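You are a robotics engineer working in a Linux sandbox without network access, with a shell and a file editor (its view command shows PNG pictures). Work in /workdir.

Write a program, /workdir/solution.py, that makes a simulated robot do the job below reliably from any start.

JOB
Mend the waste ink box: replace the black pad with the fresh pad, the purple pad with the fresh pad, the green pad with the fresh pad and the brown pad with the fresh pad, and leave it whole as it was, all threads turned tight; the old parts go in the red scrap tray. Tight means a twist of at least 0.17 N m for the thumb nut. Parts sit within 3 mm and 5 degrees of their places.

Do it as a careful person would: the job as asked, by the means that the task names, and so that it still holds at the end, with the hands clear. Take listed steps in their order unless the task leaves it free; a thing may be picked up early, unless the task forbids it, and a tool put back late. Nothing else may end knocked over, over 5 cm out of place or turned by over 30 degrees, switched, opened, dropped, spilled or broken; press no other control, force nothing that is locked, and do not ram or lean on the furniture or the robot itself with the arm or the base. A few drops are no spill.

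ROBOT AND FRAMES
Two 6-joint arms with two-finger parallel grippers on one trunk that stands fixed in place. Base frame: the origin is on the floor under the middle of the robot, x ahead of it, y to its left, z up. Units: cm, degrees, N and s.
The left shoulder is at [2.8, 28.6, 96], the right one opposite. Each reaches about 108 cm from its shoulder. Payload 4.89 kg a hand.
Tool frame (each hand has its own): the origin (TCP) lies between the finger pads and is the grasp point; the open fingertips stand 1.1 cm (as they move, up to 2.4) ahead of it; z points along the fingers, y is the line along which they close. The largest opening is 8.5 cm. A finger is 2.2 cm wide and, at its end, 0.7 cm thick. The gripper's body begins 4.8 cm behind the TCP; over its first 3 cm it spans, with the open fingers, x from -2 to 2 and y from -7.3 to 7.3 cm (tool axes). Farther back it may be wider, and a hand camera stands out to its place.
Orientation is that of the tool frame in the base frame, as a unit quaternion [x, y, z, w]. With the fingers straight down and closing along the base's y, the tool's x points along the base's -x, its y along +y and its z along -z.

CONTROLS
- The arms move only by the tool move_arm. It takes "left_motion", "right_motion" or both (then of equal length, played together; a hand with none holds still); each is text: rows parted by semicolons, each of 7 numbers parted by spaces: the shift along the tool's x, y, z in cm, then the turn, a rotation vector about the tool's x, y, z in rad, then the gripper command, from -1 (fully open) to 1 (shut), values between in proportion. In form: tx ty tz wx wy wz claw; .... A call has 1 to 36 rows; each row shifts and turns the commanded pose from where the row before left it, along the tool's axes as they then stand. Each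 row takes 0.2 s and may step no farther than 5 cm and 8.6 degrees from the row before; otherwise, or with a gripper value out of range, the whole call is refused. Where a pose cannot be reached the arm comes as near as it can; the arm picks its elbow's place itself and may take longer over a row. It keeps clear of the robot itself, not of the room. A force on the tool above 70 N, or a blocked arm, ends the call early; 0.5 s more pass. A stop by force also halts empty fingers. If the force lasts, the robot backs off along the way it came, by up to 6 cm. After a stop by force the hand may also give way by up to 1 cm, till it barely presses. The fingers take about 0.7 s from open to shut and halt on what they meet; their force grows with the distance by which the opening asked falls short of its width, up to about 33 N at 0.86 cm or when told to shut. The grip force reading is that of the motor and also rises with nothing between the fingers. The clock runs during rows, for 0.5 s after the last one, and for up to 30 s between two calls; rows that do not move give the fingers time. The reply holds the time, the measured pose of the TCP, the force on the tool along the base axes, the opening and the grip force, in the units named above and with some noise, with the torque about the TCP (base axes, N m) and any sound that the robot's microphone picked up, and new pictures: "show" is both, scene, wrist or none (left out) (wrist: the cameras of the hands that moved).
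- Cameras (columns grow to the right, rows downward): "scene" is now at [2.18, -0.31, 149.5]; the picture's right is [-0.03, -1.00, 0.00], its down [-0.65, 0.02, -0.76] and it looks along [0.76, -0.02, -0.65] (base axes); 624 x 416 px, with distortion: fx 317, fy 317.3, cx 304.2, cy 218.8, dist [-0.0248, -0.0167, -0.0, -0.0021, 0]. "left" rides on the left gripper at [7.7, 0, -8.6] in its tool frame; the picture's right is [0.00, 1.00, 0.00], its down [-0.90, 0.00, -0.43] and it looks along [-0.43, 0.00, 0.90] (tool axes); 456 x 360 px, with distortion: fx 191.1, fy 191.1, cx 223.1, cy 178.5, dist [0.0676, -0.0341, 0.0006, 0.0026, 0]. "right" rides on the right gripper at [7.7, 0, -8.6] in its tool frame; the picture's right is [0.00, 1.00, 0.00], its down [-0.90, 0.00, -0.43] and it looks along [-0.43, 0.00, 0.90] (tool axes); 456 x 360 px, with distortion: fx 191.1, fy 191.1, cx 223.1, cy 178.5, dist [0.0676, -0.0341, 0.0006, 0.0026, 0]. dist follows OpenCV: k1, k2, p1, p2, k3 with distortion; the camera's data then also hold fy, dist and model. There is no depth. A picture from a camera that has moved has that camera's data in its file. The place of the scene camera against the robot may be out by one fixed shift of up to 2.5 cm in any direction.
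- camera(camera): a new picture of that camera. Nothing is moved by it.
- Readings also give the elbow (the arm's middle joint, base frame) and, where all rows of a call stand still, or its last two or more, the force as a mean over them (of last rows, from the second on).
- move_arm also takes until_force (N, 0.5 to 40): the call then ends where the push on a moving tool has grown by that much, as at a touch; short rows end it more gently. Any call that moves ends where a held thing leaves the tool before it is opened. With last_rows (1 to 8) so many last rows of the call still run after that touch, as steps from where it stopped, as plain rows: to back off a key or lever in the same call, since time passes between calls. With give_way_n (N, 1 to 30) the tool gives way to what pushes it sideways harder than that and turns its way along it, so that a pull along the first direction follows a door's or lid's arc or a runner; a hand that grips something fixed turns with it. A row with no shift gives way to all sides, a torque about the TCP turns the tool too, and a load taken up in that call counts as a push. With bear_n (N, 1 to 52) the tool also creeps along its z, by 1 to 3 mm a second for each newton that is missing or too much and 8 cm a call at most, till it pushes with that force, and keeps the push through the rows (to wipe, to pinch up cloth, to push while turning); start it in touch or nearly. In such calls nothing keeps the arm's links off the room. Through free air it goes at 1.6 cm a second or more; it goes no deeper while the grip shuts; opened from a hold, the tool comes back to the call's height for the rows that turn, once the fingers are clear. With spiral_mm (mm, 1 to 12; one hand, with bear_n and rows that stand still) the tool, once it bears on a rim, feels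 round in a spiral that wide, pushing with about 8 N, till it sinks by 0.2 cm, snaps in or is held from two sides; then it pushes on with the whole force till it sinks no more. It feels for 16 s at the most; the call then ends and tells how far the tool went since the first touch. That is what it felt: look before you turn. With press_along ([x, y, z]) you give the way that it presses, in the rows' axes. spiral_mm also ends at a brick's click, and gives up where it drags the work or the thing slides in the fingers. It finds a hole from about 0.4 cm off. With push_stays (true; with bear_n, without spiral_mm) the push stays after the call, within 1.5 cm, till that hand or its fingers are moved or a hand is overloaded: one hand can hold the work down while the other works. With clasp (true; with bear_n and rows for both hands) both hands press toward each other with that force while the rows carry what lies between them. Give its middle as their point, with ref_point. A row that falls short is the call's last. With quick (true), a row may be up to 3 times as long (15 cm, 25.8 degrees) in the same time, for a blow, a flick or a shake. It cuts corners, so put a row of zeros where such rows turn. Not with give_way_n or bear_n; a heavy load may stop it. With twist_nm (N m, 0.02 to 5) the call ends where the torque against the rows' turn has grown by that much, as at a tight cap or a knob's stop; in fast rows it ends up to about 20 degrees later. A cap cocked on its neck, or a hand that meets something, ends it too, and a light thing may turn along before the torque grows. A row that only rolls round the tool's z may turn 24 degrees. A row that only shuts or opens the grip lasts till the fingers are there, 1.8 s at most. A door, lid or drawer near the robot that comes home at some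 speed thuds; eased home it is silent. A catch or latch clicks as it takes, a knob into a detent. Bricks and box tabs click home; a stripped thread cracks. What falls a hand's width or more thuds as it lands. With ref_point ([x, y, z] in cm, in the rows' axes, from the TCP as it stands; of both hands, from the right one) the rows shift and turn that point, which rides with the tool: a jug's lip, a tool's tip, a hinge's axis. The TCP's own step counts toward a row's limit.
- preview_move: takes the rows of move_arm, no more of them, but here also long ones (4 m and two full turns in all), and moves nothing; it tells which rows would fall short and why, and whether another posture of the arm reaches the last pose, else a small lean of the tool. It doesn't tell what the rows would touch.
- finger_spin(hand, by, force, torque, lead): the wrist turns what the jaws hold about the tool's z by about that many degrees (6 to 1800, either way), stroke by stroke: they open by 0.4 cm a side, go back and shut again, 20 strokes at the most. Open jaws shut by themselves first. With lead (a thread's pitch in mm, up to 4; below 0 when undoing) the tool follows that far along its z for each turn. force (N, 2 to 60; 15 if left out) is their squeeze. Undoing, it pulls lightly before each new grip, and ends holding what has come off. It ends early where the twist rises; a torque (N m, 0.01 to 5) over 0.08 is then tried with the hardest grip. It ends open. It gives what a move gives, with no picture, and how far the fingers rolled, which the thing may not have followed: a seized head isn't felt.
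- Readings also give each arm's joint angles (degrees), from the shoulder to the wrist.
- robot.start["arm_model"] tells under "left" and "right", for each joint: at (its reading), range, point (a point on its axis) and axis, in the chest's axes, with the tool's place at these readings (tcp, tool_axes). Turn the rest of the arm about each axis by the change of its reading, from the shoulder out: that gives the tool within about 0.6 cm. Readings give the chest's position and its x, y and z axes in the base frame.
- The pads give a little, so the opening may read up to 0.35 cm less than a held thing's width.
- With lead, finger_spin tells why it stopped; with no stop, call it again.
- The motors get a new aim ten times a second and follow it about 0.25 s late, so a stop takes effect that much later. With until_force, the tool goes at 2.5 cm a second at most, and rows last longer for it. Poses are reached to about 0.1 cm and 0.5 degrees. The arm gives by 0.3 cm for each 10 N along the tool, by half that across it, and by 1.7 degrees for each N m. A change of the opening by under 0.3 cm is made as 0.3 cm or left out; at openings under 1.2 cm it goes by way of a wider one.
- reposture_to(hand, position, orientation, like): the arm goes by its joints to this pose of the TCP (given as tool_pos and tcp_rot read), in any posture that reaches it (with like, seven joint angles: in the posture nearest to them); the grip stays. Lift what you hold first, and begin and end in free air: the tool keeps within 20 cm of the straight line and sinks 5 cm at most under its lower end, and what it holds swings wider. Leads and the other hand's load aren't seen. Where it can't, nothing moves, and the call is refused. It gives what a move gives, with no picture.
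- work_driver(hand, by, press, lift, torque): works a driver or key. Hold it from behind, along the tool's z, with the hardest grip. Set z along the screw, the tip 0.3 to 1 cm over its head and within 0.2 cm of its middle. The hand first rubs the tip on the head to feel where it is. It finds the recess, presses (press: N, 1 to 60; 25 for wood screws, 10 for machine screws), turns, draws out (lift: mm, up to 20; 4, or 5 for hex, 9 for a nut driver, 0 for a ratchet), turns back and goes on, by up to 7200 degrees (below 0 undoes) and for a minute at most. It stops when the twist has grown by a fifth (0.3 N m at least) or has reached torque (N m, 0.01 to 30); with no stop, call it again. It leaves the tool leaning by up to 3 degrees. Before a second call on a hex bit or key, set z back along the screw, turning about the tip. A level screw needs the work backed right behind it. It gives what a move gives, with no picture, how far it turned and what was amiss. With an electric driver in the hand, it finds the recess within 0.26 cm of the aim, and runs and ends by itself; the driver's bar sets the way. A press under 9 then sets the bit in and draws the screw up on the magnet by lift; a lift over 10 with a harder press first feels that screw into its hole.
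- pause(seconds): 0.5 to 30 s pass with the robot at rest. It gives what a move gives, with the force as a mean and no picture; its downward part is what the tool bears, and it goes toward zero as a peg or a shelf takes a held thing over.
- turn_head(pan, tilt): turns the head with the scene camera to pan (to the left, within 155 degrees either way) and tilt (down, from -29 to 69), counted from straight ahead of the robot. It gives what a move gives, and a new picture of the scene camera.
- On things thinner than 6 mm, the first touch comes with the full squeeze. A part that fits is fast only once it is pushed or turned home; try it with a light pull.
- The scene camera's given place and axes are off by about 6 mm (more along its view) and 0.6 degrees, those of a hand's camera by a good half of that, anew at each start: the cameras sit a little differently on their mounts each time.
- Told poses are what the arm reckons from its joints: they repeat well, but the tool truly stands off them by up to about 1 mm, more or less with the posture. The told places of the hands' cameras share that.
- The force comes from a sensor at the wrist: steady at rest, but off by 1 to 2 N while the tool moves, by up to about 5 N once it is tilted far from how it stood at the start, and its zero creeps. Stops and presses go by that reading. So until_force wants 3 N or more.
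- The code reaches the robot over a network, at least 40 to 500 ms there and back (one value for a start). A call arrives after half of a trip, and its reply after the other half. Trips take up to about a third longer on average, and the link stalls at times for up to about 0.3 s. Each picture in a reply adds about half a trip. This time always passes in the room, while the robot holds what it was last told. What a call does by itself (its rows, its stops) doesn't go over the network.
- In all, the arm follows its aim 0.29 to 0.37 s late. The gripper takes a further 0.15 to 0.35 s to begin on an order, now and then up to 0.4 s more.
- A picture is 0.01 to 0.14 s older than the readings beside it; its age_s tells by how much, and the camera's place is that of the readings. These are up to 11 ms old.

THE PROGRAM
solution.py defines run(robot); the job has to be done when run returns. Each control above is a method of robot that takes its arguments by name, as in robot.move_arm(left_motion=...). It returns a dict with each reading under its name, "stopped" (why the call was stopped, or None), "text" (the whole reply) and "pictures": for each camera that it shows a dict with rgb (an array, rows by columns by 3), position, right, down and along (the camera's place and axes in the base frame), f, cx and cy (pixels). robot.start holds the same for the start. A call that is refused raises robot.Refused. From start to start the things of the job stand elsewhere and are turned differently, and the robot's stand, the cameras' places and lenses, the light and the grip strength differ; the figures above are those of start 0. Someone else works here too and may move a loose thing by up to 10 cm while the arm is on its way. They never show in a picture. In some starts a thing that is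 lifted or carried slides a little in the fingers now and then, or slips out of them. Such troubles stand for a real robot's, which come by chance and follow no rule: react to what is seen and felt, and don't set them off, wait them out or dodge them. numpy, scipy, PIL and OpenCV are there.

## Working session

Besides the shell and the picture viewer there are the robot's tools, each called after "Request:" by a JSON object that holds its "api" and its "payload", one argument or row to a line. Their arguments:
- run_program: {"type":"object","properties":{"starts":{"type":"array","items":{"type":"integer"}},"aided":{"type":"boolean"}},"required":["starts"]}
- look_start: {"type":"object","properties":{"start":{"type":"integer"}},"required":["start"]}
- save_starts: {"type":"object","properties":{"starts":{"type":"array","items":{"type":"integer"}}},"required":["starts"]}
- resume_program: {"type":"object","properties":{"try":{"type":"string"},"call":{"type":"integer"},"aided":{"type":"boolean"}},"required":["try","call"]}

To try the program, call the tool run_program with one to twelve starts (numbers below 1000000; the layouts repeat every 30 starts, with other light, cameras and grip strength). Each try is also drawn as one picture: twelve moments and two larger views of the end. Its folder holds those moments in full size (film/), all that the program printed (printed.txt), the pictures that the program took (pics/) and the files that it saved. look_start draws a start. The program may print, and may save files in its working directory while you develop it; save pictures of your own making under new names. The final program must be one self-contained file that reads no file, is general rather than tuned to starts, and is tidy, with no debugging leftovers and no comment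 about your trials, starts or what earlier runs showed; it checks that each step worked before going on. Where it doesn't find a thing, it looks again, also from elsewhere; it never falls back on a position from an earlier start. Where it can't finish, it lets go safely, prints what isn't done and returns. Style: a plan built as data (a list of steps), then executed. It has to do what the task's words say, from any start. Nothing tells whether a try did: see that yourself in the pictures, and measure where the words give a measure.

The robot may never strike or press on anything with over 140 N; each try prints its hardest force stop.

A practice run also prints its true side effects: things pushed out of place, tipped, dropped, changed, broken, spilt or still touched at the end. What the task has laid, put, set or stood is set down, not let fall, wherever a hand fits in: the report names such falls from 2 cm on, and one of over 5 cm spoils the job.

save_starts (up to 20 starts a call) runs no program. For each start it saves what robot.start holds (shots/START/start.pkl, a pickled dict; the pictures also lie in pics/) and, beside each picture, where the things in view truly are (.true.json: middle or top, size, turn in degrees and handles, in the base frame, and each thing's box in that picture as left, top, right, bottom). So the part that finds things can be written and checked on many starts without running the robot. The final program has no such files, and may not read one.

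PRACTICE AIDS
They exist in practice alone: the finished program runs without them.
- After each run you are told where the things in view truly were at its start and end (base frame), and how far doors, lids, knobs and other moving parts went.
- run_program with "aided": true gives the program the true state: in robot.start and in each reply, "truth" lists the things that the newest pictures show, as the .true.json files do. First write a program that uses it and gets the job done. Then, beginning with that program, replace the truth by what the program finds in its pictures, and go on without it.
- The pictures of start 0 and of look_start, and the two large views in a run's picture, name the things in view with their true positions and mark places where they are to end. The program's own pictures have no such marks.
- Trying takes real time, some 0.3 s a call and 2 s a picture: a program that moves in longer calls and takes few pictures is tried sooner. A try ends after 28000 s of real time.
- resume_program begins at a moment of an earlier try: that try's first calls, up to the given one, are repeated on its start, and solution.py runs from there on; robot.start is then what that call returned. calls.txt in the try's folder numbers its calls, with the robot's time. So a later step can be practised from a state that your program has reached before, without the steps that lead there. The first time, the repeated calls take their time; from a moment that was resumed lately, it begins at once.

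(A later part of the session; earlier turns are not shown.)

View /workdir/tmp/m0.png

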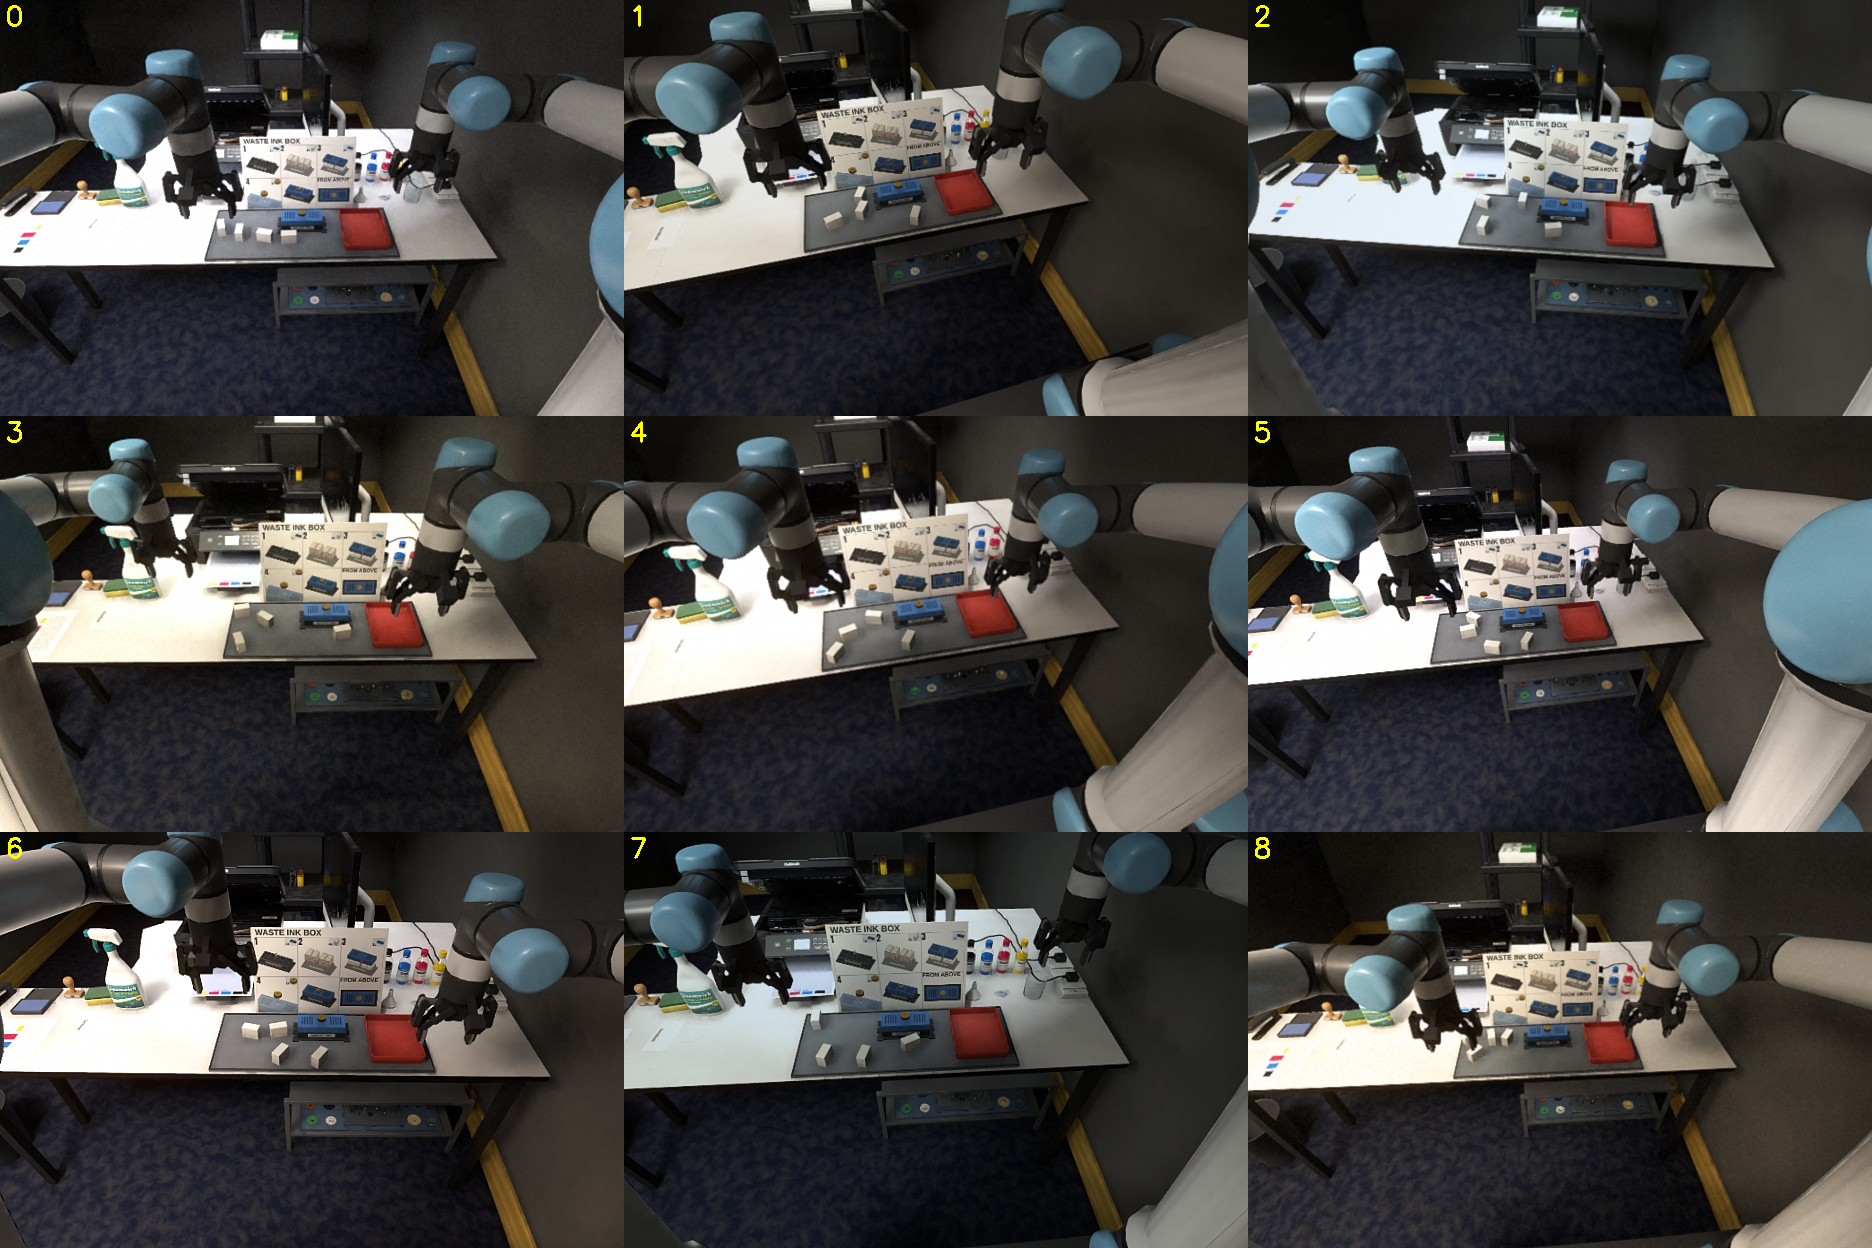

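```bash
cd /workdir; cat > devlib.py <<'EOF'
import numpy as np, json, pickle
from scipy.spatial.transform import Rotation as Rot
DOWN = Rot.from_quat([0,1,0,0])
def down(yaw=0, pitch=0, roll=0):
    return Rot.from_euler('z',yaw,degrees=True)*Rot.from_euler('y',pitch,degrees=True)*Rot.from_euler('x',roll,degrees=True)*DOWN
def claw(w): return float(np.clip(1-2*w/8.5,-1,1))
class Dev:
    def __init__(s, robot):
        s.r=robot; s.last=robot.start; s.g={'left':-1,'right':-1}; s.n=0
    def pose(s,h): return np.array(s.last[h+'_tool_pos']), Rot.from_quat(s.last[h+'_tcp_rot'])
    def rows(s,h,pts,step=4.5,ang=8.0):
        p,R=s.pose(h); out=[]
        for q,Q in pts:
            q=np.array(q,float); Q=R if Q is None else Q
            rv=(R.inv()*Q).as_rotvec()
            n=max(1,int(np.ceil(max(np.linalg.norm(q-p)/step,np.degrees(np.linalg.norm(rv))/ang))))
            d=(q-p)/n
            for i in range(n):
                out.append(list(R.inv().apply(d))+list(rv/n)+[s.g[h]])
                R=R*Rot.from_rotvec(rv/n)
            p=q
        return out
    def send(s,h,rows,**kw):
        while rows:
            ch,rows=rows[:36],rows[36:]
            k=dict(kw)
            if rows: k.pop('show',None)
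            s.last=s.r.move_arm(**{h+'_motion':';'.join(' '.join('%.5f'%v for v in r) for r in ch)},**k)
            if s.last['stopped']: break
        s.rep(h); return s.last
    def rep(s,h,full=False):
        l=s.last
        print(l['t'],h,l[h+'_tool_pos'],np.round((Rot.from_quat(l[h+'_tcp_rot'])*DOWN.inv()).as_euler('zyx',degrees=True),1),'F',l[h+'_wrist_force'],'T',l[h+'_torque'],'w',l[h+'_width'],'gf',l[h+'_grasp_force'],'stop:',l['stopped'], [ (k,v) for k,v in l.items() if not k.startswith(('left_','right_','chest','head')) and k not in('t','text','pictures','stopped','truth')])
        if full: print(l['text'])
    def go(s,h,p,R=None,step=4.5,ang=8.0,hold=0,**kw):
        return s.send(h,s.rows(h,[(p,R)],step,ang)+[[0]*6+[s.g[h]]]*hold,**kw)
    def grip(s,h,w,n=1,**kw):
        s.g[h]=claw(w); return s.send(h,[[0]*6+[s.g[h]]]*n,**kw)
    def snap(s,c,name):
        r=s.r.camera(camera=c)
        pickle.dump(r,open(name+'.pkl','wb'))
        return r
    def truth(s,r=None,name=None):
        return [t for t in (r or s.last).get('truth',[]) if name is None or t['name']==name]
EOF
cat > head.py <<'EOF'
EOF
cat > exp.py <<'EOF'
def run(robot):
    import os
    print(os.getcwd())
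    d=Dev(robot)
    print(robot.start['truth'])
    B=np.array([86.7,-3.0,0])
    d.go('right',[60,-40,105],down())
    d.go('left',B+[-12,0,100],down(0,-50),hold=2); d.snap('left','a0')
    d.go('left',B+[-2,0,92],down(0,-60),hold=2); d.snap('left','a1')
    d.go('left',B+[-2,0,92],down(0,0),hold=2); d.snap('left','a2')
    d.go('left',B+[0,0,85],down(0,0),hold=2); r=d.snap('left','a3')
    print(r['text'], r.keys(), r['truth'])
    d.go('left',B+[-3,0,84],down(0,-35),hold=2); d.snap('left','a4')
    d.go('left',B+[0,0,88],down(0,0),hold=2)
    d.go('left',B+[0,0,85],down(90,0),hold=2); d.snap('left','a5')
    d.go('left',B+[0,0,85],down(-90,0),hold=2); d.snap('left','a6')
    d.go('left',B+[0,0,95],down(0,0),hold=2)
    d.go('left',B+[0,12,98],down(0,0),hold=2); d.snap('left','a7')
    d.rep('left',True)
EOF
cat devlib.py exp.py > solution.py
```

```text
(no output)
```

Request:
{"api": "run_program", "payload": {
  "starts": [0],
  "aided": true
}}

```text
start 0: the program ran to its end; ended at 25 s after 19 calls; force stops 0; side effects: none; picture: runs/004_start0/film.png
truly, at the start (base frame, cm): fresh pad middle [84.0, 24.5, 76.5], turned -76.0 degrees; fresh pad middle [79.8, 9.5, 76.5], turned -15.0 degrees; fresh pad middle [81.5, 18.0, 76.5], turned 90.0 degrees; fresh pad middle [78.9, 1.5, 76.5], turned 2.0 degrees; box cover middle [86.7, -3.0, 78.2], turned -90.0 degrees; thumb nut middle [86.7, -3.0, 80.0], turned -90.0 degrees; red scrap tray top [83.2, -24.0, 75.0], turned -90.0 degrees; scrap tray middle [83.2, -24.0, 76.0], turned -90.0 degrees
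truly, at the end (base frame, cm): fresh pad middle [84.0, 24.5, 76.5], turned -76.0 degrees; fresh pad middle [79.8, 9.5, 76.5], turned -15.0 degrees; fresh pad middle [81.5, 18.0, 76.5], turned 90.0 degrees; fresh pad middle [78.9, 1.5, 76.5], turned 2.0 degrees; box cover middle [86.7, -3.0, 78.2], turned -90.0 degrees; thumb nut middle [86.7, -3.0, 80.0], turned -90.0 degrees; red scrap tray top [83.2, -24.0, 75.0], turned -90.0 degrees; waste ink box leaflet middle [101.5, -2.2, 87.2], turned -90.0 degrees; waste ink box middle [86.7, -3.0, 77.6], turned -90.0 degrees; grey job board middle [83.2, -3.0, 74.7], turned -90.0 degrees; stop key middle [116.3, 25.0, 85.8], slid to -0.0 (shut 0.0, open 0.1); menu key middle [117.5, 24.1, 86.6], slid to -0.0 (shut 0.0, open 0.1); control panel middle [117.8, 30.5, 86.1], turned to 57.0 degrees (shut 0.0, open 72.0); scrap tray middle [83.2, -24.0, 76.0], turned -90.0 degrees; colour test page middle [116.0, 30.6, 77.6], its own corners [[131.1, 20.5, 77.6], [130.6, 41.5, 77.6], [100.9, 40.7, 77.6], [101.5, 19.7, 77.6]], 100% lying open; output tray middle [117.5, 30.4, 77.4], slid to 16.0 (shut 0.0, open 16.0)
truly, parts that move: control panel turns from 0 (shut) to 72 (open) degrees: 57 at the start, 57 to 57 on the way, 57 at the end; output tray slides from 0 (shut) to 160 (open) mm: 160 at the start, 160 to 160 on the way, 160 at the end; power key slides from 0 (shut) to 1 (open) mm: -0 at the start, -0 to -0 on the way, -0 at the end; stop key slides from 0 (shut) to 1 (open) mm: -0 at the start, -0 to -0 on the way, -0 at the end; menu key slides from 0 (shut) to 1 (open) mm: -0 at the start, -0 to -0 on the way, -0 at the end
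[0.03, 0.04, 0.01] w 8.51 gf 0.1 stop: None [('left hand out of reach, approached as far as the arm can', 'row 5 (row 5: joint 3 at its end (1 is at the shoulder); short by 0.4 cm and 3.0 degrees)'), ("left joints allow a turn about the tool's z of", [190.0, -150.0])]
17.3 left [86.27, -2.9, 86.52] [37.8 -2.   0.5] F [0.6, 0.0, 0.2] T [0.0, 0.1, 0.02] w 8.51 gf 0.1 stop: None [('left hand out of reach, approached as far as the arm can', 'row 6 (row 6: joint 3 at its end (1 is at the shoulder); short by 0.3 cm and 8.0 degrees)'), ("left joints allow a turn about the tool's z of", [230.0, -110.0])]
20.7 left [86.4, -2.86, 85.47] [-46.4  -1.   -0.9] F [0.3, 0.0, 0.2] T [0.01, 0.03, -0.01] w 8.51 gf 0.1 stop: None [('left hand out of reach, approached as far as the arm can', 'row 11 (row 11: joint 3 at its end (1 is at the shoulder); short by 0.3 cm and 4.0 degrees)'), ("left joints allow a turn about the tool's z of", [150.0, -200.0])]
22.2 left [86.27, -2.77, 87.04] [-38.4  -1.3  -0.8] F [0.5, 0.2, 0.0] T [-0.03, 0.08, -0.01] w 8.51 gf 0.0 stop: None [('left hand out of reach, approached as far as the arm can', 'row 2 (row 2: joint 3 at its end (1 is at the shoulder); short by 1.7 cm and 8.0 degrees)'), ("left joints allow a turn about the tool's z of", [150.0, -190.0])]
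24.4 left [86.68, 8.99, 97.99] [-0.2  0.1  0. ] F [0.4, -0.2, 0.2] T [0.03, 0.05, -0.01] w 8.51 gf 0.0 stop: None [("left joints allow a turn about the tool's z of", [180.0, -160.0])]
24.4 left [86.68, 8.99, 97.99] [-0.2  0.1  0. ] F [0.4, -0.2, 0.2] T [0.03, 0.05, -0.01] w 8.51 gf 0.0 stop: None [("left joints allow a turn about the tool's z of", [180.0, -160.0])]
t: 24.4
left_tool_pos: [86.68, 8.99, 97.99]
left_tcp_rot: [0.002, 1.0, 0.0, -0.001]
left_wrist_force: [0.4, -0.2, 0.2]
left_mean force: [0.05, 0.07, 0.03]
left_torque: [0.03, 0.05, -0.01]
left_width: 8.51
left_grasp_force: 0.0
left_joint angles: [13.4, 61.9, 0.0, 19.1, 80.8, 90.0, 13.2]
left_elbow: [42.3, 32.6, 115.98]
right_tool_pos: [59.99, -40.03, 105.01]
right_tcp_rot: [0.001, 1.0, 0.0, 0.0]
right_wrist_force: [-0.6, -0.1, 0.1]
right_mean force: [-0.12, -0.12, 0.14]
right_torque: [0.02, -0.1, 0.0]
right_width: 8.51
right_grasp_force: 0.1
right_joint angles: [-12.3, 5.7, 0.0, 97.7, 103.4, 90.0, -12.1]
right_elbow: [10.29, -42.19, 138.32]
left joints allow a turn about the tool's z of: [180.0, -160.0]
chest position: [0.01, -0.01, 96.0]
chest axes: [[1.0, 0.0, 0.0], [0.0, 1.0, 0.0], [0.0, 0.0, 1.0]]
head pan, tilt: [-1.6, 40.7]
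```

```bash
cd /workdir; ls runs/004_start0 runs/004_start0/*/; cat runs/004_start0/printed.txt | cut -c1-900 | head -20; cat runs/004_start0/calls.txt | cut -c1-200 | head
```

```text
runs/004_start0:
a0.pkl
a1.pkl
a2.pkl
a3.pkl
a4.pkl
a5.pkl
a6.pkl
a7.pkl
calls.txt
film
film.png
pics
printed.txt
solution.py

runs/004_start0/film/:
00_0s.png
01_0s.png
02_6s.png
03_6s.png
04_6s.png
05_13s.png
06_13s.png
07_21s.png
08_21s.png
09_21s.png
10_25s.png
11_25s.png

runs/004_start0/pics/:
000_left.json
000_left.png
000_right.json
000_right.png
000_scene.json
000_scene.png
003_left.json
003_left.png
006_left.json
006_left.png
008_left.json
008_left.png
010_left.json
010_left.png
013_left.json
013_left.png
016_left.json
016_left.png
019_left.json
019_left.png
022_left.json
022_left.png
/workdir/runs/004_start0
[{'name': 'fresh pad', 'centre': [84.0, 24.5, 76.5], 'size': [2.5, 5.0, 3.8], 'yaw': -76.0, 'tilt': 0, 'foot_top_z': [74.6, 78.4]}, {'name': 'fresh pad', 'centre': [79.8, 9.5, 76.5], 'size': [2.5, 5.0, 3.8], 'yaw': -15.0, 'tilt': 0, 'foot_top_z': [74.6, 78.4]}, {'name': 'fresh pad', 'centre': [81.5, 18.0, 76.5], 'size': [2.5, 5.0, 3.8], 'yaw': 90.0, 'tilt': 0, 'foot_top_z': [74.6, 78.4]}, {'name': 'fresh pad', 'centre': [78.9, 1.5, 76.5], 'size': [2.5, 5.0, 3.8], 'yaw': 2.0, 'tilt': 0, 'foot_top_z': [74.6, 78.4]}, {'name': 'box cover', 'centre': [86.7, -3.0, 78.2], 'size': [14.0, 5.8, 2.1], 'yaw': -90.0, 'tilt': 0, 'foot_top_z': [77.2, 79.3]}, {'name': 'thumb nut', 'centre': [86.7, -3.0, 80.0], 'size': [2.4, 2.4, 1.4], 'yaw': -90.0, 'tilt': 0, 'foot_top_z': [79.3, 80.7]}, {'name': 'red scrap tray', 'top': [83.2, -24.0, 75.0], 'size': [14.0, 18.0], 'yaw': -90.0}, {'name': 'scrap tray', 'c
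1.4 right [59.98, -40.01, 105.02] [-0.1 -0.1  0.2] F [-0.2, 0.4, -0.3] T [-0.05, -0.04, 0.0] w 8.51 gf 0.1 stop: None [("right joints allow a turn about the tool's z of", [180.0, -160.0])]
4.0 left [74.69, -2.89, 99.97] [  0.1 -49.9   0.2] F [1.0, -1.1, 1.0] T [0.09, 0.25, 0.12] w 8.51 gf 0.1 stop: None [("left joints allow a turn about the tool's z of", [190.0, -150.0])]
6.1 left [84.71, -3.06, 92.01] [  0.2 -60.1   0.1] F [1.1, -1.4, 1.7] T [0.09, 0.32, 0.17] w 8.51 gf 0.1 stop: None [("left joints allow a turn about the tool's z of", [190.0, -160.0])]
9.2 left [84.64, -2.89, 91.99] [ 0. -1. -0.] F [0.1, 0.3, -0.3] T [-0.04, 0.02, 0.0] w 8.51 gf 0.0 stop: None [("left joints allow a turn about the tool's z of", [190.0, -150.0])]
10.7 left [85.51, -2.91, 88.43] [ 0.  -0.9  0.1] F [0.0, -0.3, 0.0] T [0.02, 0.03, 0.01] w 8.51 gf 0.1 stop: None [('left hand out of reach, approached as far as the arm can', 'row 2 (row 2: joint 3 at its end (1 is at the shoulder); short by 3.7 cm and 1.0 degrees)'), ("left joints allow a turn about the tool's z of", [190.0, -150.0])]
taken dict_keys(['stopped', 'text', 'taken', 'truth', 'pictures']) [{'name': 'fresh pad', 'centre': [84.0, 24.5, 76.5], 'size': [2.5, 5.0, 3.8], 'yaw': -76.0, 'tilt': 0, 'foot_top_z': [74.6, 78.4]}, {'name': 'fresh pad', 'centre': [79.8, 9.5, 76.5], 'size': [2.5, 5.0, 3.8], 'yaw': -15.0, 'tilt': 0, 'foot_top_z': [74.6, 78.4]}, {'name': 'fresh pad', 'centre': [81.5, 18.0, 76.5], 'size': [2.5, 5.0, 3.8], 'yaw': 90.0, 'tilt': 0, 'foot_top_z': [74.6, 78.4]}, {'name': 'fresh pad', 'centre': [78.9, 1.5, 76.5], 'size': [2.5, 5.0, 3.8], 'yaw': 2.0, 'tilt': 0, 'foot_top_z': [74.6, 78.4]}, {'name': 'box cover', 'centre': [86.7, -3.0, 78.2], 'size': [14.0, 5.8, 2.1], 'yaw': -90.0, 'tilt': 0, 'foot_top_z': [77.2, 79.3]}, {'name':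 'thumb nut', 'centre': [86.7, -3.0, 80.0], 'size': [2.4, 2.4, 1.4], 'yaw': -90.0, 'tilt': 0, 'foot_top_z': [79.3, 80.7]}, {'name': 'red scrap tray', 'top': [83.2, -24.0, 75
13.2 left [83.72, -2.96, 84.0] [ -0.3 -34.9  -0.4] F [1.4, -1.0, 1.1] T [0.13, 0.29, 0.09] w 8.51 gf 0.1 stop: None [("left joints allow a turn about the tool's z of", [190.0, -150.0])]
15.3 left [86.48, -3.03, 87.77] [-0.1 -2.7 -0. ] F [0.2, -0.2, 0.1] T [0.03, 0.04, 0.01] w 8.51 gf 0.1 stop: None [('left hand out of reach, approached as far as the arm can', 'row 5 (row 5: joint 3 at its end (1 is at the shoulder); short by 0.4 cm and 3.0 degrees)'), ("left joints allow a turn about the tool's z of", [190.0, -150.0])]
17.3 left [86.27, -2.9, 86.52] [37.8 -2.   0.5] F [0.6, 0.0, 0.2] T [0.0, 0.1, 0.02] w 8.51 gf 0.1 stop: None [('left hand out of reach, approached as far as the arm can', 'row 6 (row 6: joint 3 at its end (1 is at the shoulder); short by 0.3 cm and 8.0 degrees)'), ("left joints allow a turn about the tool's z of", [230.0, -110.0])]
20.7 left [86.4, -2.86, 85.47] [-46.4  -1.   -0.9] F [0.3, 0.0, 0.2] T [0.01, 0.03, -0.01] w 8.51 gf 0.1 stop: None [('left hand out of reach, approached as far as the arm can', 'row 11 (row 11: joint 3 at its end (1 is at the shoulder); short by 0.3 cm and 4.0 degrees)'), ("left joints allow a turn about the tool's z of", [150.0, -200.0])]
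22.2 left [86.27, -2.77, 87.04] [-38.4  -1.3  -0.8] F [0.5, 0.2, 0.0] T [-0.03, 0.08, -0.01] w 8.51 gf 0.0 stop: None [('left hand out of reach, approached as far as the arm can', 'row 2 (row 2: joint 3 at its end (1 is at the shoulder); short by 1.7 cm and 8.0 degrees)'), ("left joints allow a turn about the tool's z of", [150.0, -190.0])]
24.4 left [86.68, 8.99, 97.99] [-0.2  0.1  0. ] F [0.4, -0.2, 0.2] T [0.03, 0.05, -0.01] w 8.51 gf 0.0 stop: None [("left joints allow a turn about the tool's z of", [180.0, -160.0])]
24.4 left [86.68, 8.99, 97.99] [-0.2  0.1  0. ] F [0.4, -0.2, 0.2] T [0.03, 0.05, -0.01] w 8.51 gf 0.0 stop: None [("left joints allow a turn about the tool's z of", [180.0, -160.0])]
t: 24.4
left_tool_pos: [86.68, 8.99, 97.99]
left_tcp_rot: [0.002, 1.0, 0.0, -0.001]
left_wrist_force: [0.4, -0.2, 0.2]
left_mean force: [0.05, 0.07, 0.03]
1 1.4 s move_arm
2 4.0 s move_arm
3 4.2 s camera
4 6.1 s move_arm
5 6.2 s camera
6 9.2 s move_arm
7 9.3 s camera
8 10.7 s move_arm
9 10.8 s camera
10 13.2 s move_arm
```

```bash
cd /workdir; cat > mont.py <<'EOF'
import sys,cv2,numpy as np
# mont.py out scale cols files...
out,sc,cols=sys.argv[1],float(sys.argv[2]),int(sys.argv[3])
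ims=[]
for f in sys.argv[4:]:
    crop=None
    if '@' in f: f,c=f.split('@'); crop=list(map(int,c.split(',')))
    im=cv2.imread(f)
    if crop: im=im[crop[1]:crop[3],crop[0]:crop[2]]
    im=cv2.resize(im,None,fx=sc,fy=sc,interpolation=cv2.INTER_CUBIC)
    cv2.putText(im,f.split('/')[-1][:-4],(3,14),0,0.45,(0,255,255),1)
    ims.append(im)
H=max(i.shape[0] for i in ims);W=max(i.shape[1] for i in ims)
ims=[np.pad(i,((0,H-i.shape[0]),(0,W-i.shape[1]),(0,0))) for i in ims]
while len(ims)%cols: ims.append(np.zeros_like(ims[0]))
cv2.imwrite(out,np.vstack([np.hstack(ims[i:i+cols]) for i in range(0,len(ims),cols)]))
EOF
P=runs/004_start0/pics; python3 mont.py tmp/a.png 1.6 2 $P/003_left.png $P/006_left.png $P/010_left.png $P/013_left.png
```

```text
(no output)
```

View /workdir/tmp/a.png

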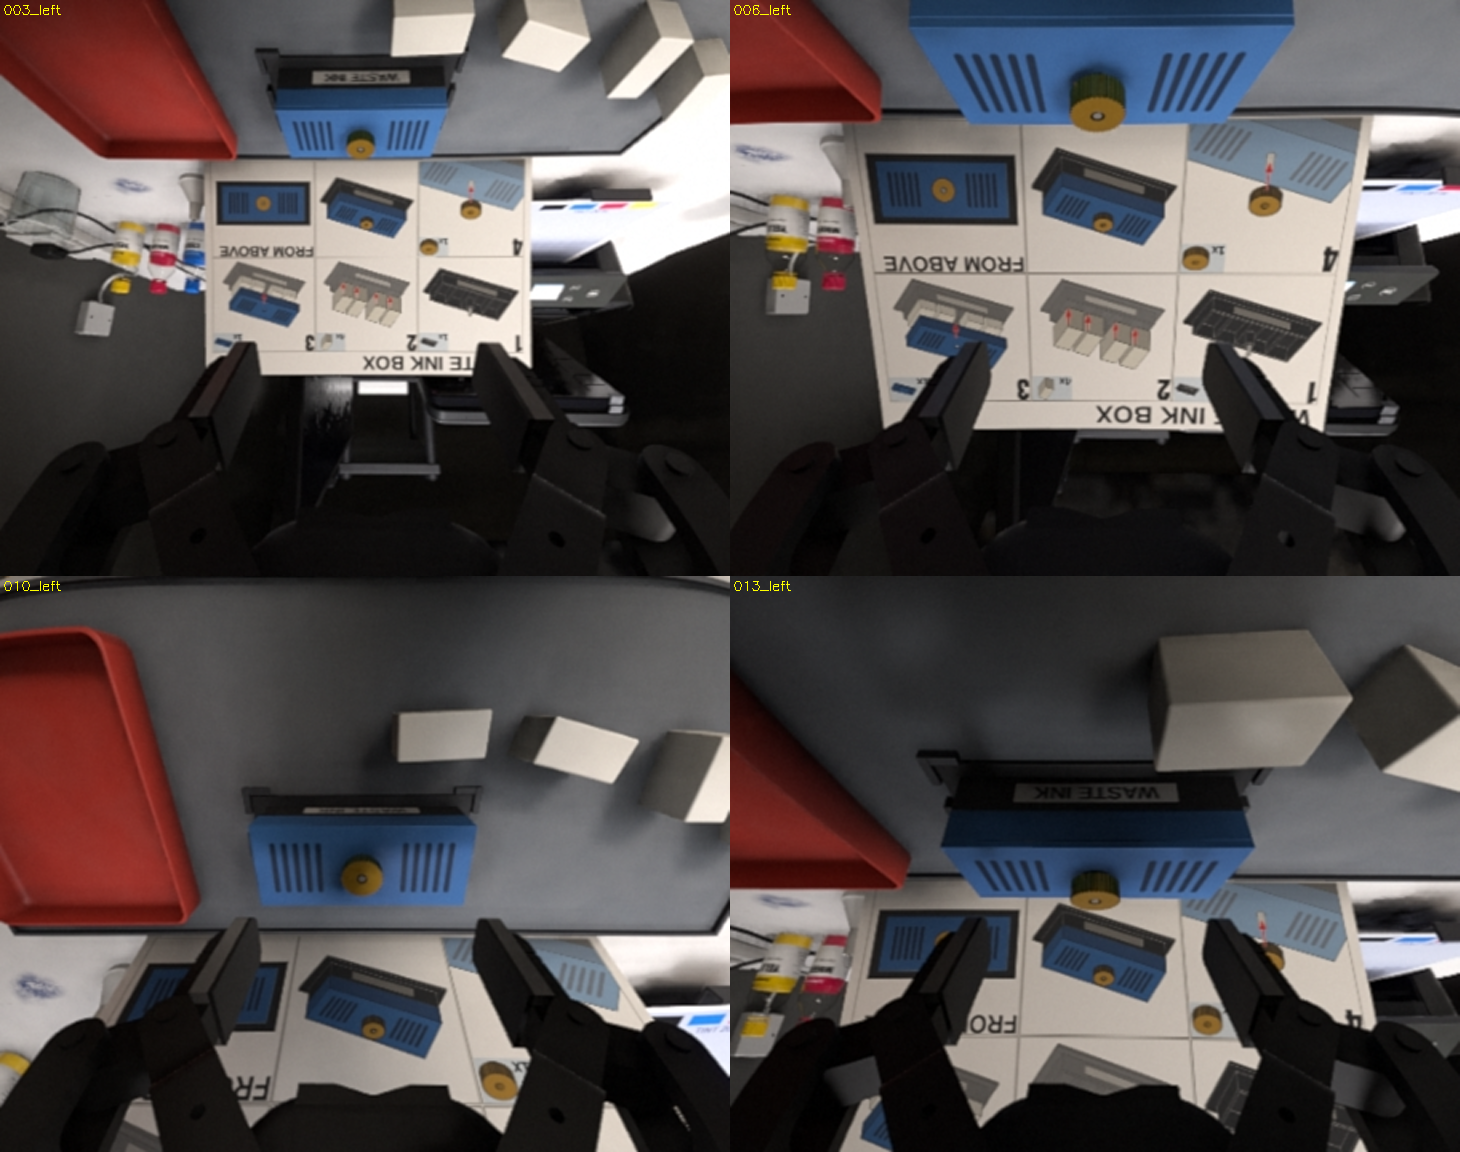

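```bash
cd /workdir; python3 - <<'EOF'
import re
s=open('devlib.py').read()
s=s.replace("""[ (k,v) for k,v in l.items() if not k.startswith(('left_','right_','chest','head')) and k not in('t','text','pictures','stopped','truth')])""","""[ (k,v) for k,v in l.items() if not k.startswith(('left_','right_','chest','head')) and 'joints allow' not in k and k not in('t','text','pictures','stopped','truth')])""")
s+='''
    def tr(s,r=None,names=None):
        for t in (r or s.last).get('truth',[]):
            if names is None or any(n in t['name'] for n in names): print('     ',t['name'],t.get('centre',t.get('top')),t.get('size'),t.get('yaw'),t.get('tilt'),t.get('foot_top_z'))
    def call(s,h,f,**kw):
        s.last=getattr(s.r,f)(**kw); s.rep(h); return s.last
'''
open('devlib.py','w').write(s)
EOF
cat > exp.py <<'EOF'
def run(robot):
    d=Dev(robot)
    B=np.array([86.7,-3.0,0]); h='right'
    d.go('left',[55,35,105],down())
    d.g[h]=claw(4.0)
    d.go(h,B+[-5,-5,95],down(0,0))
    d.go(h,B+[0,0,86],down(0,0),hold=2); d.snap(h,'a0')
    d.go(h,B+[0,0,82.0],down(0,0),step=1,hold=2); d.tr(d.snap(h,'a1'),['nut'])
    for i in range(6):
        r=d.call(h,'finger_spin',hand=h,by=-360,lead=-1.0,force=25)
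        if i==0: print(r['text'])
        d.tr(d.snap(h,'b%d'%i),['nut'])
        if r[h+'_width']<2.6: break
EOF
cat devlib.py exp.py > solution.py
```

```text
(no output)
```

Request:
{"api": "run_program", "payload": {
  "starts": [0],
  "aided": true
}}

```text
start 0: the program ran to its end; ended at 252 s after 18 calls; force stops 0; side effects: none; picture: runs/005_start0/film.png
truly, at the start (base frame, cm): fresh pad middle [84.0, 24.5, 76.5], turned -76.0 degrees; fresh pad middle [79.8, 9.5, 76.5], turned -15.0 degrees; fresh pad middle [81.5, 18.0, 76.5], turned 90.0 degrees; fresh pad middle [78.9, 1.5, 76.5], turned 2.0 degrees; box cover middle [86.7, -3.0, 78.2], turned -90.0 degrees; thumb nut middle [86.7, -3.0, 80.0], turned -90.0 degrees; red scrap tray top [83.2, -24.0, 75.0], turned -90.0 degrees; scrap tray middle [83.2, -24.0, 76.0], turned -90.0 degrees
truly, at the end (base frame, cm): fresh pad middle [84.0, 24.5, 76.5], turned -76.0 degrees; fresh pad middle [79.8, 9.5, 76.5], turned -15.0 degrees; fresh pad middle [81.5, 18.0, 76.5], turned 90.0 degrees; fresh pad middle [78.9, 1.5, 76.5], turned 2.0 degrees; box cover middle [86.7, -3.0, 78.2], turned -90.0 degrees; thumb nut middle [86.7, -3.0, 80.6], turned -98.0 degrees; red scrap tray top [83.2, -24.0, 75.0], turned -90.0 degrees; waste ink box middle [86.7, -3.0, 77.6], turned -90.0 degrees; grey job board middle [83.2, -3.0, 74.7], turned -90.0 degrees; waste ink box leaflet middle [101.5, -2.2, 87.2], turned -90.0 degrees; scrap tray middle [83.2, -24.0, 76.0], turned -90.0 degrees; funnel middle [102.5, -26.5, 76.9], turned -70.0 degrees; black ink bottle middle [116.5, -26.5, 80.1], turned -100.0 degrees; colour test page middle [116.0, 30.6, 77.6], its own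 corners [[131.1, 20.5, 77.6], [130.6, 41.5, 77.6], [100.9, 40.7, 77.6], [101.5, 19.7, 77.6]], 100% lying open
ght [86.81, -3.04, 86.02] [-0.1 -0.2  0.3] F [-0.8, 0.0, 0.3] T [0.0, -0.13, -0.01] w 4.03 gf 0.0 stop: None []
8.6 right [86.74, -2.97, 82.05] [ 0.2 -0.2  0. ] F [0.7, 0.2, 0.4] T [-0.01, 0.11, 0.02] w 4.03 gf 0.1 stop: None []
      thumb nut [86.7, -3.0, 80.0] [2.4, 2.4, 1.4] -90.0 0 [79.3, 80.7]
48.8 right [86.65, -3.05, 82.21] [-0.  -0.2 -0.3] F [0.5, 0.0, 0.2] T [-0.01, 0.06, 0.0] w 3.65 gf 0.1 stop: None [('fingers rolled', -360.0), ('strokes', 4)]
t: 48.8
left_tool_pos: [55.02, 35.06, 105.02]
left_tcp_rot: [0.0, 1.0, 0.0, 0.0]
left_wrist_force: [0.2, -0.2, 0.2]
left_mean force: [0.14, -0.16, 0.19]
left_torque: [0.02, 0.02, 0.01]
left_width: 8.51
left_grasp_force: 0.1
left_joint angles: [-7.6, -0.6, 0.0, 104.3, 103.7, 90.0, -7.6]
left_elbow: [5.7, 41.2, 138.51]
right_tool_pos: [86.65, -3.05, 82.21]
right_tcp_rot: [0.0, 1.0, -0.003, 0.002]
right_wrist_force: [0.5, 0.0, 0.2]
right_mean force: [0.53, 0.02, 0.26]
right_torque: [-0.01, 0.06, 0.0]
right_width: 3.65
right_grasp_force: 0.1
right_joint angles: [17.3, 69.0, 0.0, 28.2, 97.2, 90.5, 17.3]
right_elbow: [43.71, -29.49, 111.3]
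chest position: [0.01, -0.01, 96.0]
chest axes: [[1.0, 0.0, 0.0], [0.0, 1.0, 0.0], [0.0, 0.0, 1.0]]
head pan, tilt: [-1.6, 40.7]
fingers rolled: -360.0
strokes: 4
      thumb nut [86.7, -3.0, 80.1] [2.4, 2.4, 1.4] -90.0 0 [79.4, 80.8]
88.7 right [86.73, -3.13, 82.34] [-0.6 -0.1 -0.9] F [0.3, -0.5, 0.5] T [0.05, 0.04, -0.01] w 3.65 gf 0.0 stop: None [('fingers rolled', -360.0), ('strokes', 4)]
      thumb nut [86.7, -3.1, 80.2] [2.4, 2.4, 1.4] -91.0 0 [79.5, 80.9]
129.1 right [86.73, -3.08, 82.44] [-0.6 -0.2 -1.6] F [0.1, 0.1, 0.9] T [0.01, 0.01, 0.01] w 3.65 gf 0.1 stop: None [('fingers rolled', -360.0), ('strokes', 4)]
      thumb nut [86.7, -3.1, 80.3] [2.4, 2.4, 1.4] -92.0 0 [79.6, 81.0]
169.2 right [86.69, -3.05, 82.56] [-0.7  0.  -2.1] F [0.1, 0.0, 0.2] T [0.01, -0.02, 0.01] w 3.65 gf 0.0 stop: None [('fingers rolled', -360.0), ('strokes', 4)]
      thumb nut [86.7, -3.0, 80.4] [2.4, 2.4, 1.4] -93.0 0 [79.7, 81.1]
210.0 right [86.68, -3.02, 82.63] [-0.8  0.4 -2.7] F [0.3, -0.1, 0.3] T [0.03, 0.03, 0.0] w 3.71 gf 0.1 stop: None [('fingers rolled', -360.0), ('strokes', 4)]
      thumb nut [86.7, -3.0, 80.5] [2.4, 2.4, 1.4] -94.0 0 [79.8, 81.2]
251.2 right [86.78, -2.99, 82.71] [-0.9  0.5 -2.6] F [0.4, 0.9, 0.2] T [-0.13, 0.04, 0.02] w 3.71 gf 0.1 stop: None [('fingers rolled', -360.0), ('strokes', 4)]
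      thumb nut [86.7, -3.0, 80.6] [2.4, 2.4, 1.4] -98.0 0 [79.9, 81.3]
```

```bash
cd /workdir; tail -3 runs/005_start0/calls.txt; cat > exp.py <<'EOF'
def run(robot):
    d=Dev(robot)
    B=np.array([86.7,-3.0,0]); h='right'
    d.g[h]=claw(3.7)
    d.go(h,B+[0,0,82.6],down(0,0),step=1,hold=2)
    r=d.call(h,'finger_spin',hand=h,by=-1800,lead=-1.0,force=25)
    print(r['text'].split('head pan')[1])
    d.tr(d.snap(h,'b'),['nut'])
EOF
cat devlib.py exp.py > solution.py
```

```text
16 210.1 s camera
17 251.2 s finger_spin
18 251.5 s camera
```

Request:
{"api": "resume_program", "payload": {
  "try": "runs/005_start0",
  "call": 17,
  "aided": true
}}

```text
start 0: the program ran to its end; ended at 263 s after 3 calls; force stops 0; side effects: wb nut is still touched; picture: runs/006_start0/film.png
truly, at the start (base frame, cm): fresh pad middle [84.0, 24.5, 76.5], turned -76.0 degrees; fresh pad middle [79.8, 9.5, 76.5], turned -15.0 degrees; fresh pad middle [81.5, 18.0, 76.5], turned 90.0 degrees; fresh pad middle [78.9, 1.5, 76.5], turned 2.0 degrees; box cover middle [86.7, -3.0, 78.2], turned -90.0 degrees; thumb nut middle [86.7, -3.0, 80.0], turned -90.0 degrees; red scrap tray top [83.2, -24.0, 75.0], turned -90.0 degrees; scrap tray middle [83.2, -24.0, 76.0], turned -90.0 degrees
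truly, at the end (base frame, cm): fresh pad middle [84.0, 24.5, 76.5], turned -76.0 degrees; fresh pad middle [79.8, 9.5, 76.5], turned -15.0 degrees; fresh pad middle [81.5, 18.0, 76.5], turned 90.0 degrees; fresh pad middle [78.9, 1.5, 76.5], turned 2.0 degrees; box cover middle [86.7, -2.9, 78.2], turned -90.0 degrees; thumb nut middle [86.7, -3.0, 81.1], turned 72.0 degrees; red scrap tray top [83.2, -24.0, 75.0], turned -90.0 degrees; waste ink box middle [86.7, -3.0, 77.6], turned -90.0 degrees; grey job board middle [83.2, -3.0, 74.7], turned -90.0 degrees; waste ink box leaflet middle [101.5, -2.2, 87.2], turned -90.0 degrees; scrap tray middle [83.2, -24.0, 76.0], turned -90.0 degrees; funnel middle [102.5, -26.5, 76.9], turned -70.0 degrees; black ink bottle middle [116.5, -26.5, 80.1], turned -100.0 degrees; cyan ink bottle middle [115.9, -32.7, 80.1], turned -92.0 degrees; colour test page middle [116.0, 30.6, 77.6], its own corners [[131.1, 20.5, 77.6], [130.6, 41.5, 77.6], [100.9, 40.7, 77.6], [101.5, 19.7, 77.6]], 100% lying open
252.8 right [86.73, -3.02, 82.6] [ 0.1 -0.1  0. ] F [0.4, 0.6, 0.2] T [-0.11, 0.02, 0.01] w 3.71 gf 0.0 stop: None []
262.2 right [86.74, -3.05, 83.11] [1.699e+02 1.000e-01 1.000e-01] F [0.1, -0.1, -0.7] T [0.01, 0.02, 0.0] w 2.4 gf 33.0 stop: it has come off its thread and is still held [('fingers rolled', -170.0), ('strokes', 2)]
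, tilt: [-1.6, 40.7]
fingers rolled: -170.0
strokes: 2
stopped: it has come off its thread and is still held
      thumb nut [86.7, -3.0, 81.1] [2.4, 2.4, 1.4] 72.0 0 [80.4, 81.8]
```

```bash
cd /workdir; cat > exp.py <<'EOF'
def run(robot):
    d=Dev(robot)
    B=np.array([86.7,-3.0,0]); h='right'
    d.g[h]=claw(3.7)
    d.go(h,B+[0,0,82.6],down(0,0),step=1,hold=2)
    r=d.call(h,'finger_spin',hand=h,by=-1800,lead=-1.0,force=25)
    d.g[h]=1
    p,R=d.pose(h)
    d.go(h,p+[0,0,3],None,step=1)
    d.go(h,p+[0,0,3],down(90),ang=8)
    d.go(h,p+[0,0,3],down(0),ang=8,hold=2); d.tr(d.snap(h,'c0'),['nut','cover','ink box'])
    d.go(h,[73,-2,86],down(0))
    d.go(h,[73,-2,78.3],down(0),step=2)
    d.go(h,[73,-2,76.8],down(0),step=0.2,until_force=3)
    d.grip(h,4.0)
    d.go(h,[73,-2,86],down(0),step=2);  d.tr(d.snap(h,'c1'),['nut','cover'])
    d.g[h]=claw(7.8)
    d.go(h,B+[0,0,85],down(90),hold=2); d.tr(d.snap(h,'c2'),['nut','cover'])
    d.go(h,B+[0,0,79.6],down(90),step=1,until_force=8); d.snap(h,'c3')
    d.grip(h,0,n=3)
    d.go(h,B+[0,0,80.1],down(90),step=0.1,hold=3,until_force=25)
    d.go(h,B+[0,0,85],down(90),step=0.5,hold=2,until_force=25);  d.tr(d.snap(h,'c4'))
    d.go(h,[77,-9,85],down(90))
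    d.go(h,[77,-9,78],down(90),step=2)
    d.go(h,[77,-9,76],down(90),step=0.2,until_force=3)
    d.grip(h,7.5)
    d.go(h,[77,-9,88],down(90),step=2,hold=2);  d.tr(d.snap(h,'c5'),['nut','cover'])
    d.grip(h,8.5)
    d.go(h,B+[0,0,85],down(90),hold=2); d.tr(d.snap(h,'c6'))
    d.go(h,B+[0,0,84],down(0),hold=2); d.snap(h,'c7')
    d.go(h,B+[4,0,84],down(0,-10),hold=2); d.snap(h,'c8')
    d.go(h,B+[-2,0,84],down(0,-30),hold=2); d.snap(h,'c9')
    d.go(h,B+[0,0,85],down(-90),hold=2); d.snap(h,'c10')
EOF
cat devlib.py exp.py > solution.py
```

```text
(no output)
```

Request:
{"api": "resume_program", "payload": {
  "try": "runs/005_start0",
  "call": 17,
  "aided": true
}}

```text
start 0: the program ran to its end; ended at 319 s after 37 calls; force stops 0; side effects: none; picture: runs/007_start0/film.png
truly, at the start (base frame, cm): fresh pad middle [84.0, 24.5, 76.5], turned -76.0 degrees; fresh pad middle [79.8, 9.5, 76.5], turned -15.0 degrees; fresh pad middle [81.5, 18.0, 76.5], turned 90.0 degrees; fresh pad middle [78.9, 1.5, 76.5], turned 2.0 degrees; box cover middle [86.7, -3.0, 78.2], turned -90.0 degrees; thumb nut middle [86.7, -3.0, 80.0], turned -90.0 degrees; red scrap tray top [83.2, -24.0, 75.0], turned -90.0 degrees; scrap tray middle [83.2, -24.0, 76.0], turned -90.0 degrees
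truly, at the end (base frame, cm): fresh pad middle [84.0, 24.5, 76.5], turned -76.0 degrees; fresh pad middle [79.8, 9.5, 76.5], turned -15.0 degrees; fresh pad middle [81.5, 18.0, 76.5], turned 90.0 degrees; fresh pad middle [78.9, 1.5, 76.5], turned 2.0 degrees; box cover middle [77.3, -8.9, 76.3], turned -90.0 degrees; thumb nut middle [73.0, -1.9, 75.3], turned -98.0 degrees; black pad middle [86.7, 2.4, 76.9], turned -90.0 degrees; purple pad middle [86.7, -0.8, 76.9], turned -90.0 degrees; green pad middle [86.8, -5.2, 76.9], turned -90.0 degrees; brown pad middle [86.8, -8.3, 76.9], turned -90.0 degrees; red scrap tray top [83.2, -24.0, 75.0], turned -90.0 degrees; waste ink box middle [86.7, -3.0, 77.6], turned -90.0 degrees; grey job board middle [83.2, -3.0, 74.7], turned -90.0 degrees; waste ink box leaflet middle [101.5, -2.2, 87.2], turned -90.0 degrees; scrap tray middle [83.2, -24.0, 76.0], turned -90.0 degrees; funnel middle [102.5, -26.5, 76.9], turned -70.0 degrees
s line, as far along as the tool got [('stopped in row 4 (right hand)', "the force on the tool changed by as much as was asked; the commanded pose now lies on the row's line, as far along as the tool got")]
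301.1 right [77.05, -9.03, 77.99] [89.9  0.1 -0.2] F [-0.1, -0.4, -0.3] T [0.06, -0.03, -0.03] w 7.52 gf 0.1 stop: None []
303.6 right [76.94, -9.02, 88.06] [89.9 -0.1 -0.2] F [-0.2, 0.2, -0.3] T [-0.02, -0.01, 0.0] w 7.52 gf 0.0 stop: None []
      box cover [77.3, -8.9, 76.3] [14.0, 5.8, 2.1] -90.0 14 [74.6, 78.0]
      thumb nut [73.0, -1.9, 75.3] [2.4, 2.4, 1.4] -98.0 0 [74.6, 76.0]
305.2 right [76.94, -9.03, 88.05] [89.9 -0.1 -0.2] F [-0.2, 0.2, -0.3] T [-0.03, -0.02, 0.0] w 8.51 gf 0.1 stop: None []
307.1 right [86.64, -2.93, 85.0] [89.8 -0.2  0.3] F [-0.4, 0.2, 0.3] T [-0.02, -0.06, 0.02] w 8.51 gf 0.1 stop: None []
      fresh pad [84.0, 24.5, 76.5] [2.5, 5.0, 3.8] -76.0 0 [74.6, 78.4]
      fresh pad [79.8, 9.5, 76.5] [2.5, 5.0, 3.8] -15.0 0 [74.6, 78.4]
      fresh pad [81.5, 18.0, 76.5] [2.5, 5.0, 3.8] 90.0 0 [74.6, 78.4]
      fresh pad [78.9, 1.5, 76.5] [2.5, 5.0, 3.8] 2.0 0 [74.6, 78.4]
      box cover [77.3, -8.9, 76.3] [14.0, 5.8, 2.1] -90.0 14 [74.6, 78.0]
      thumb nut [73.0, -1.9, 75.3] [2.4, 2.4, 1.4] -98.0 0 [74.6, 76.0]
      black pad [86.7, 2.4, 76.9] [2.5, 5.0, 3.8] -90.0 0 [75.0, 78.8]
      purple pad [86.7, -0.8, 76.9] [2.5, 5.0, 3.8] -90.0 0 [75.0, 78.8]
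      green pad [86.8, -5.2, 76.9] [2.5, 5.0, 3.8] -90.0 0 [75.0, 78.8]
      brown pad [86.8, -8.3, 76.9] [2.5, 5.0, 3.8] -90.0 0 [75.0, 78.8]
      red scrap tray [83.2, -24.0, 75.0] [14.0, 18.0] -90.0 None None
      waste ink box [86.7, -3.0, 77.6] [16.0, 7.4, 6.1] -90.0 0 [74.6, 80.7]
      grey job board [83.2, -3.0, 74.7] [62.0, 25.0, 1.5] -90.0 0 [74.0, 75.5]
      waste ink box leaflet [101.5, -2.2, 87.2] [40.0, 11.5, 26.5] -90.0 0 [74.0, 100.5]
      scrap tray [83.2, -24.0, 76.0] [15.0, 19.0, 2.8] -90.0 0 [74.6, 77.4]
      funnel [102.5, -26.5, 76.9] [5.8, 5.0, 5.8] -70.0 0 [74.0, 79.8]
310.9 right [86.75, -3.05, 84.07] [ 0.1 -0.1  0.1] F [0.3, -0.3, 0.7] T [0.02, 0.01, 0.03] w 8.51 gf 0.1 stop: None []
312.8 right [90.68, -2.97, 84.02] [ 0.2 -9.8 -0.2] F [-0.2, 0.6, 0.5] T [-0.08, -0.04, -0.01] w 8.51 gf 0.0 stop: None []
314.9 right [84.7, -2.99, 83.96] [  0.1 -30.2   0.3] F [0.4, 0.4, 1.3] T [-0.05, 0.12, 0.01] w 8.51 gf 0.1 stop: None []
318.7 right [86.69, -2.99, 84.98] [-90.    0.2  -0. ] F [-0.2, 0.1, 0.5] T [0.0, -0.01, 0.0] w 8.51 gf 0.1 stop: None []
```

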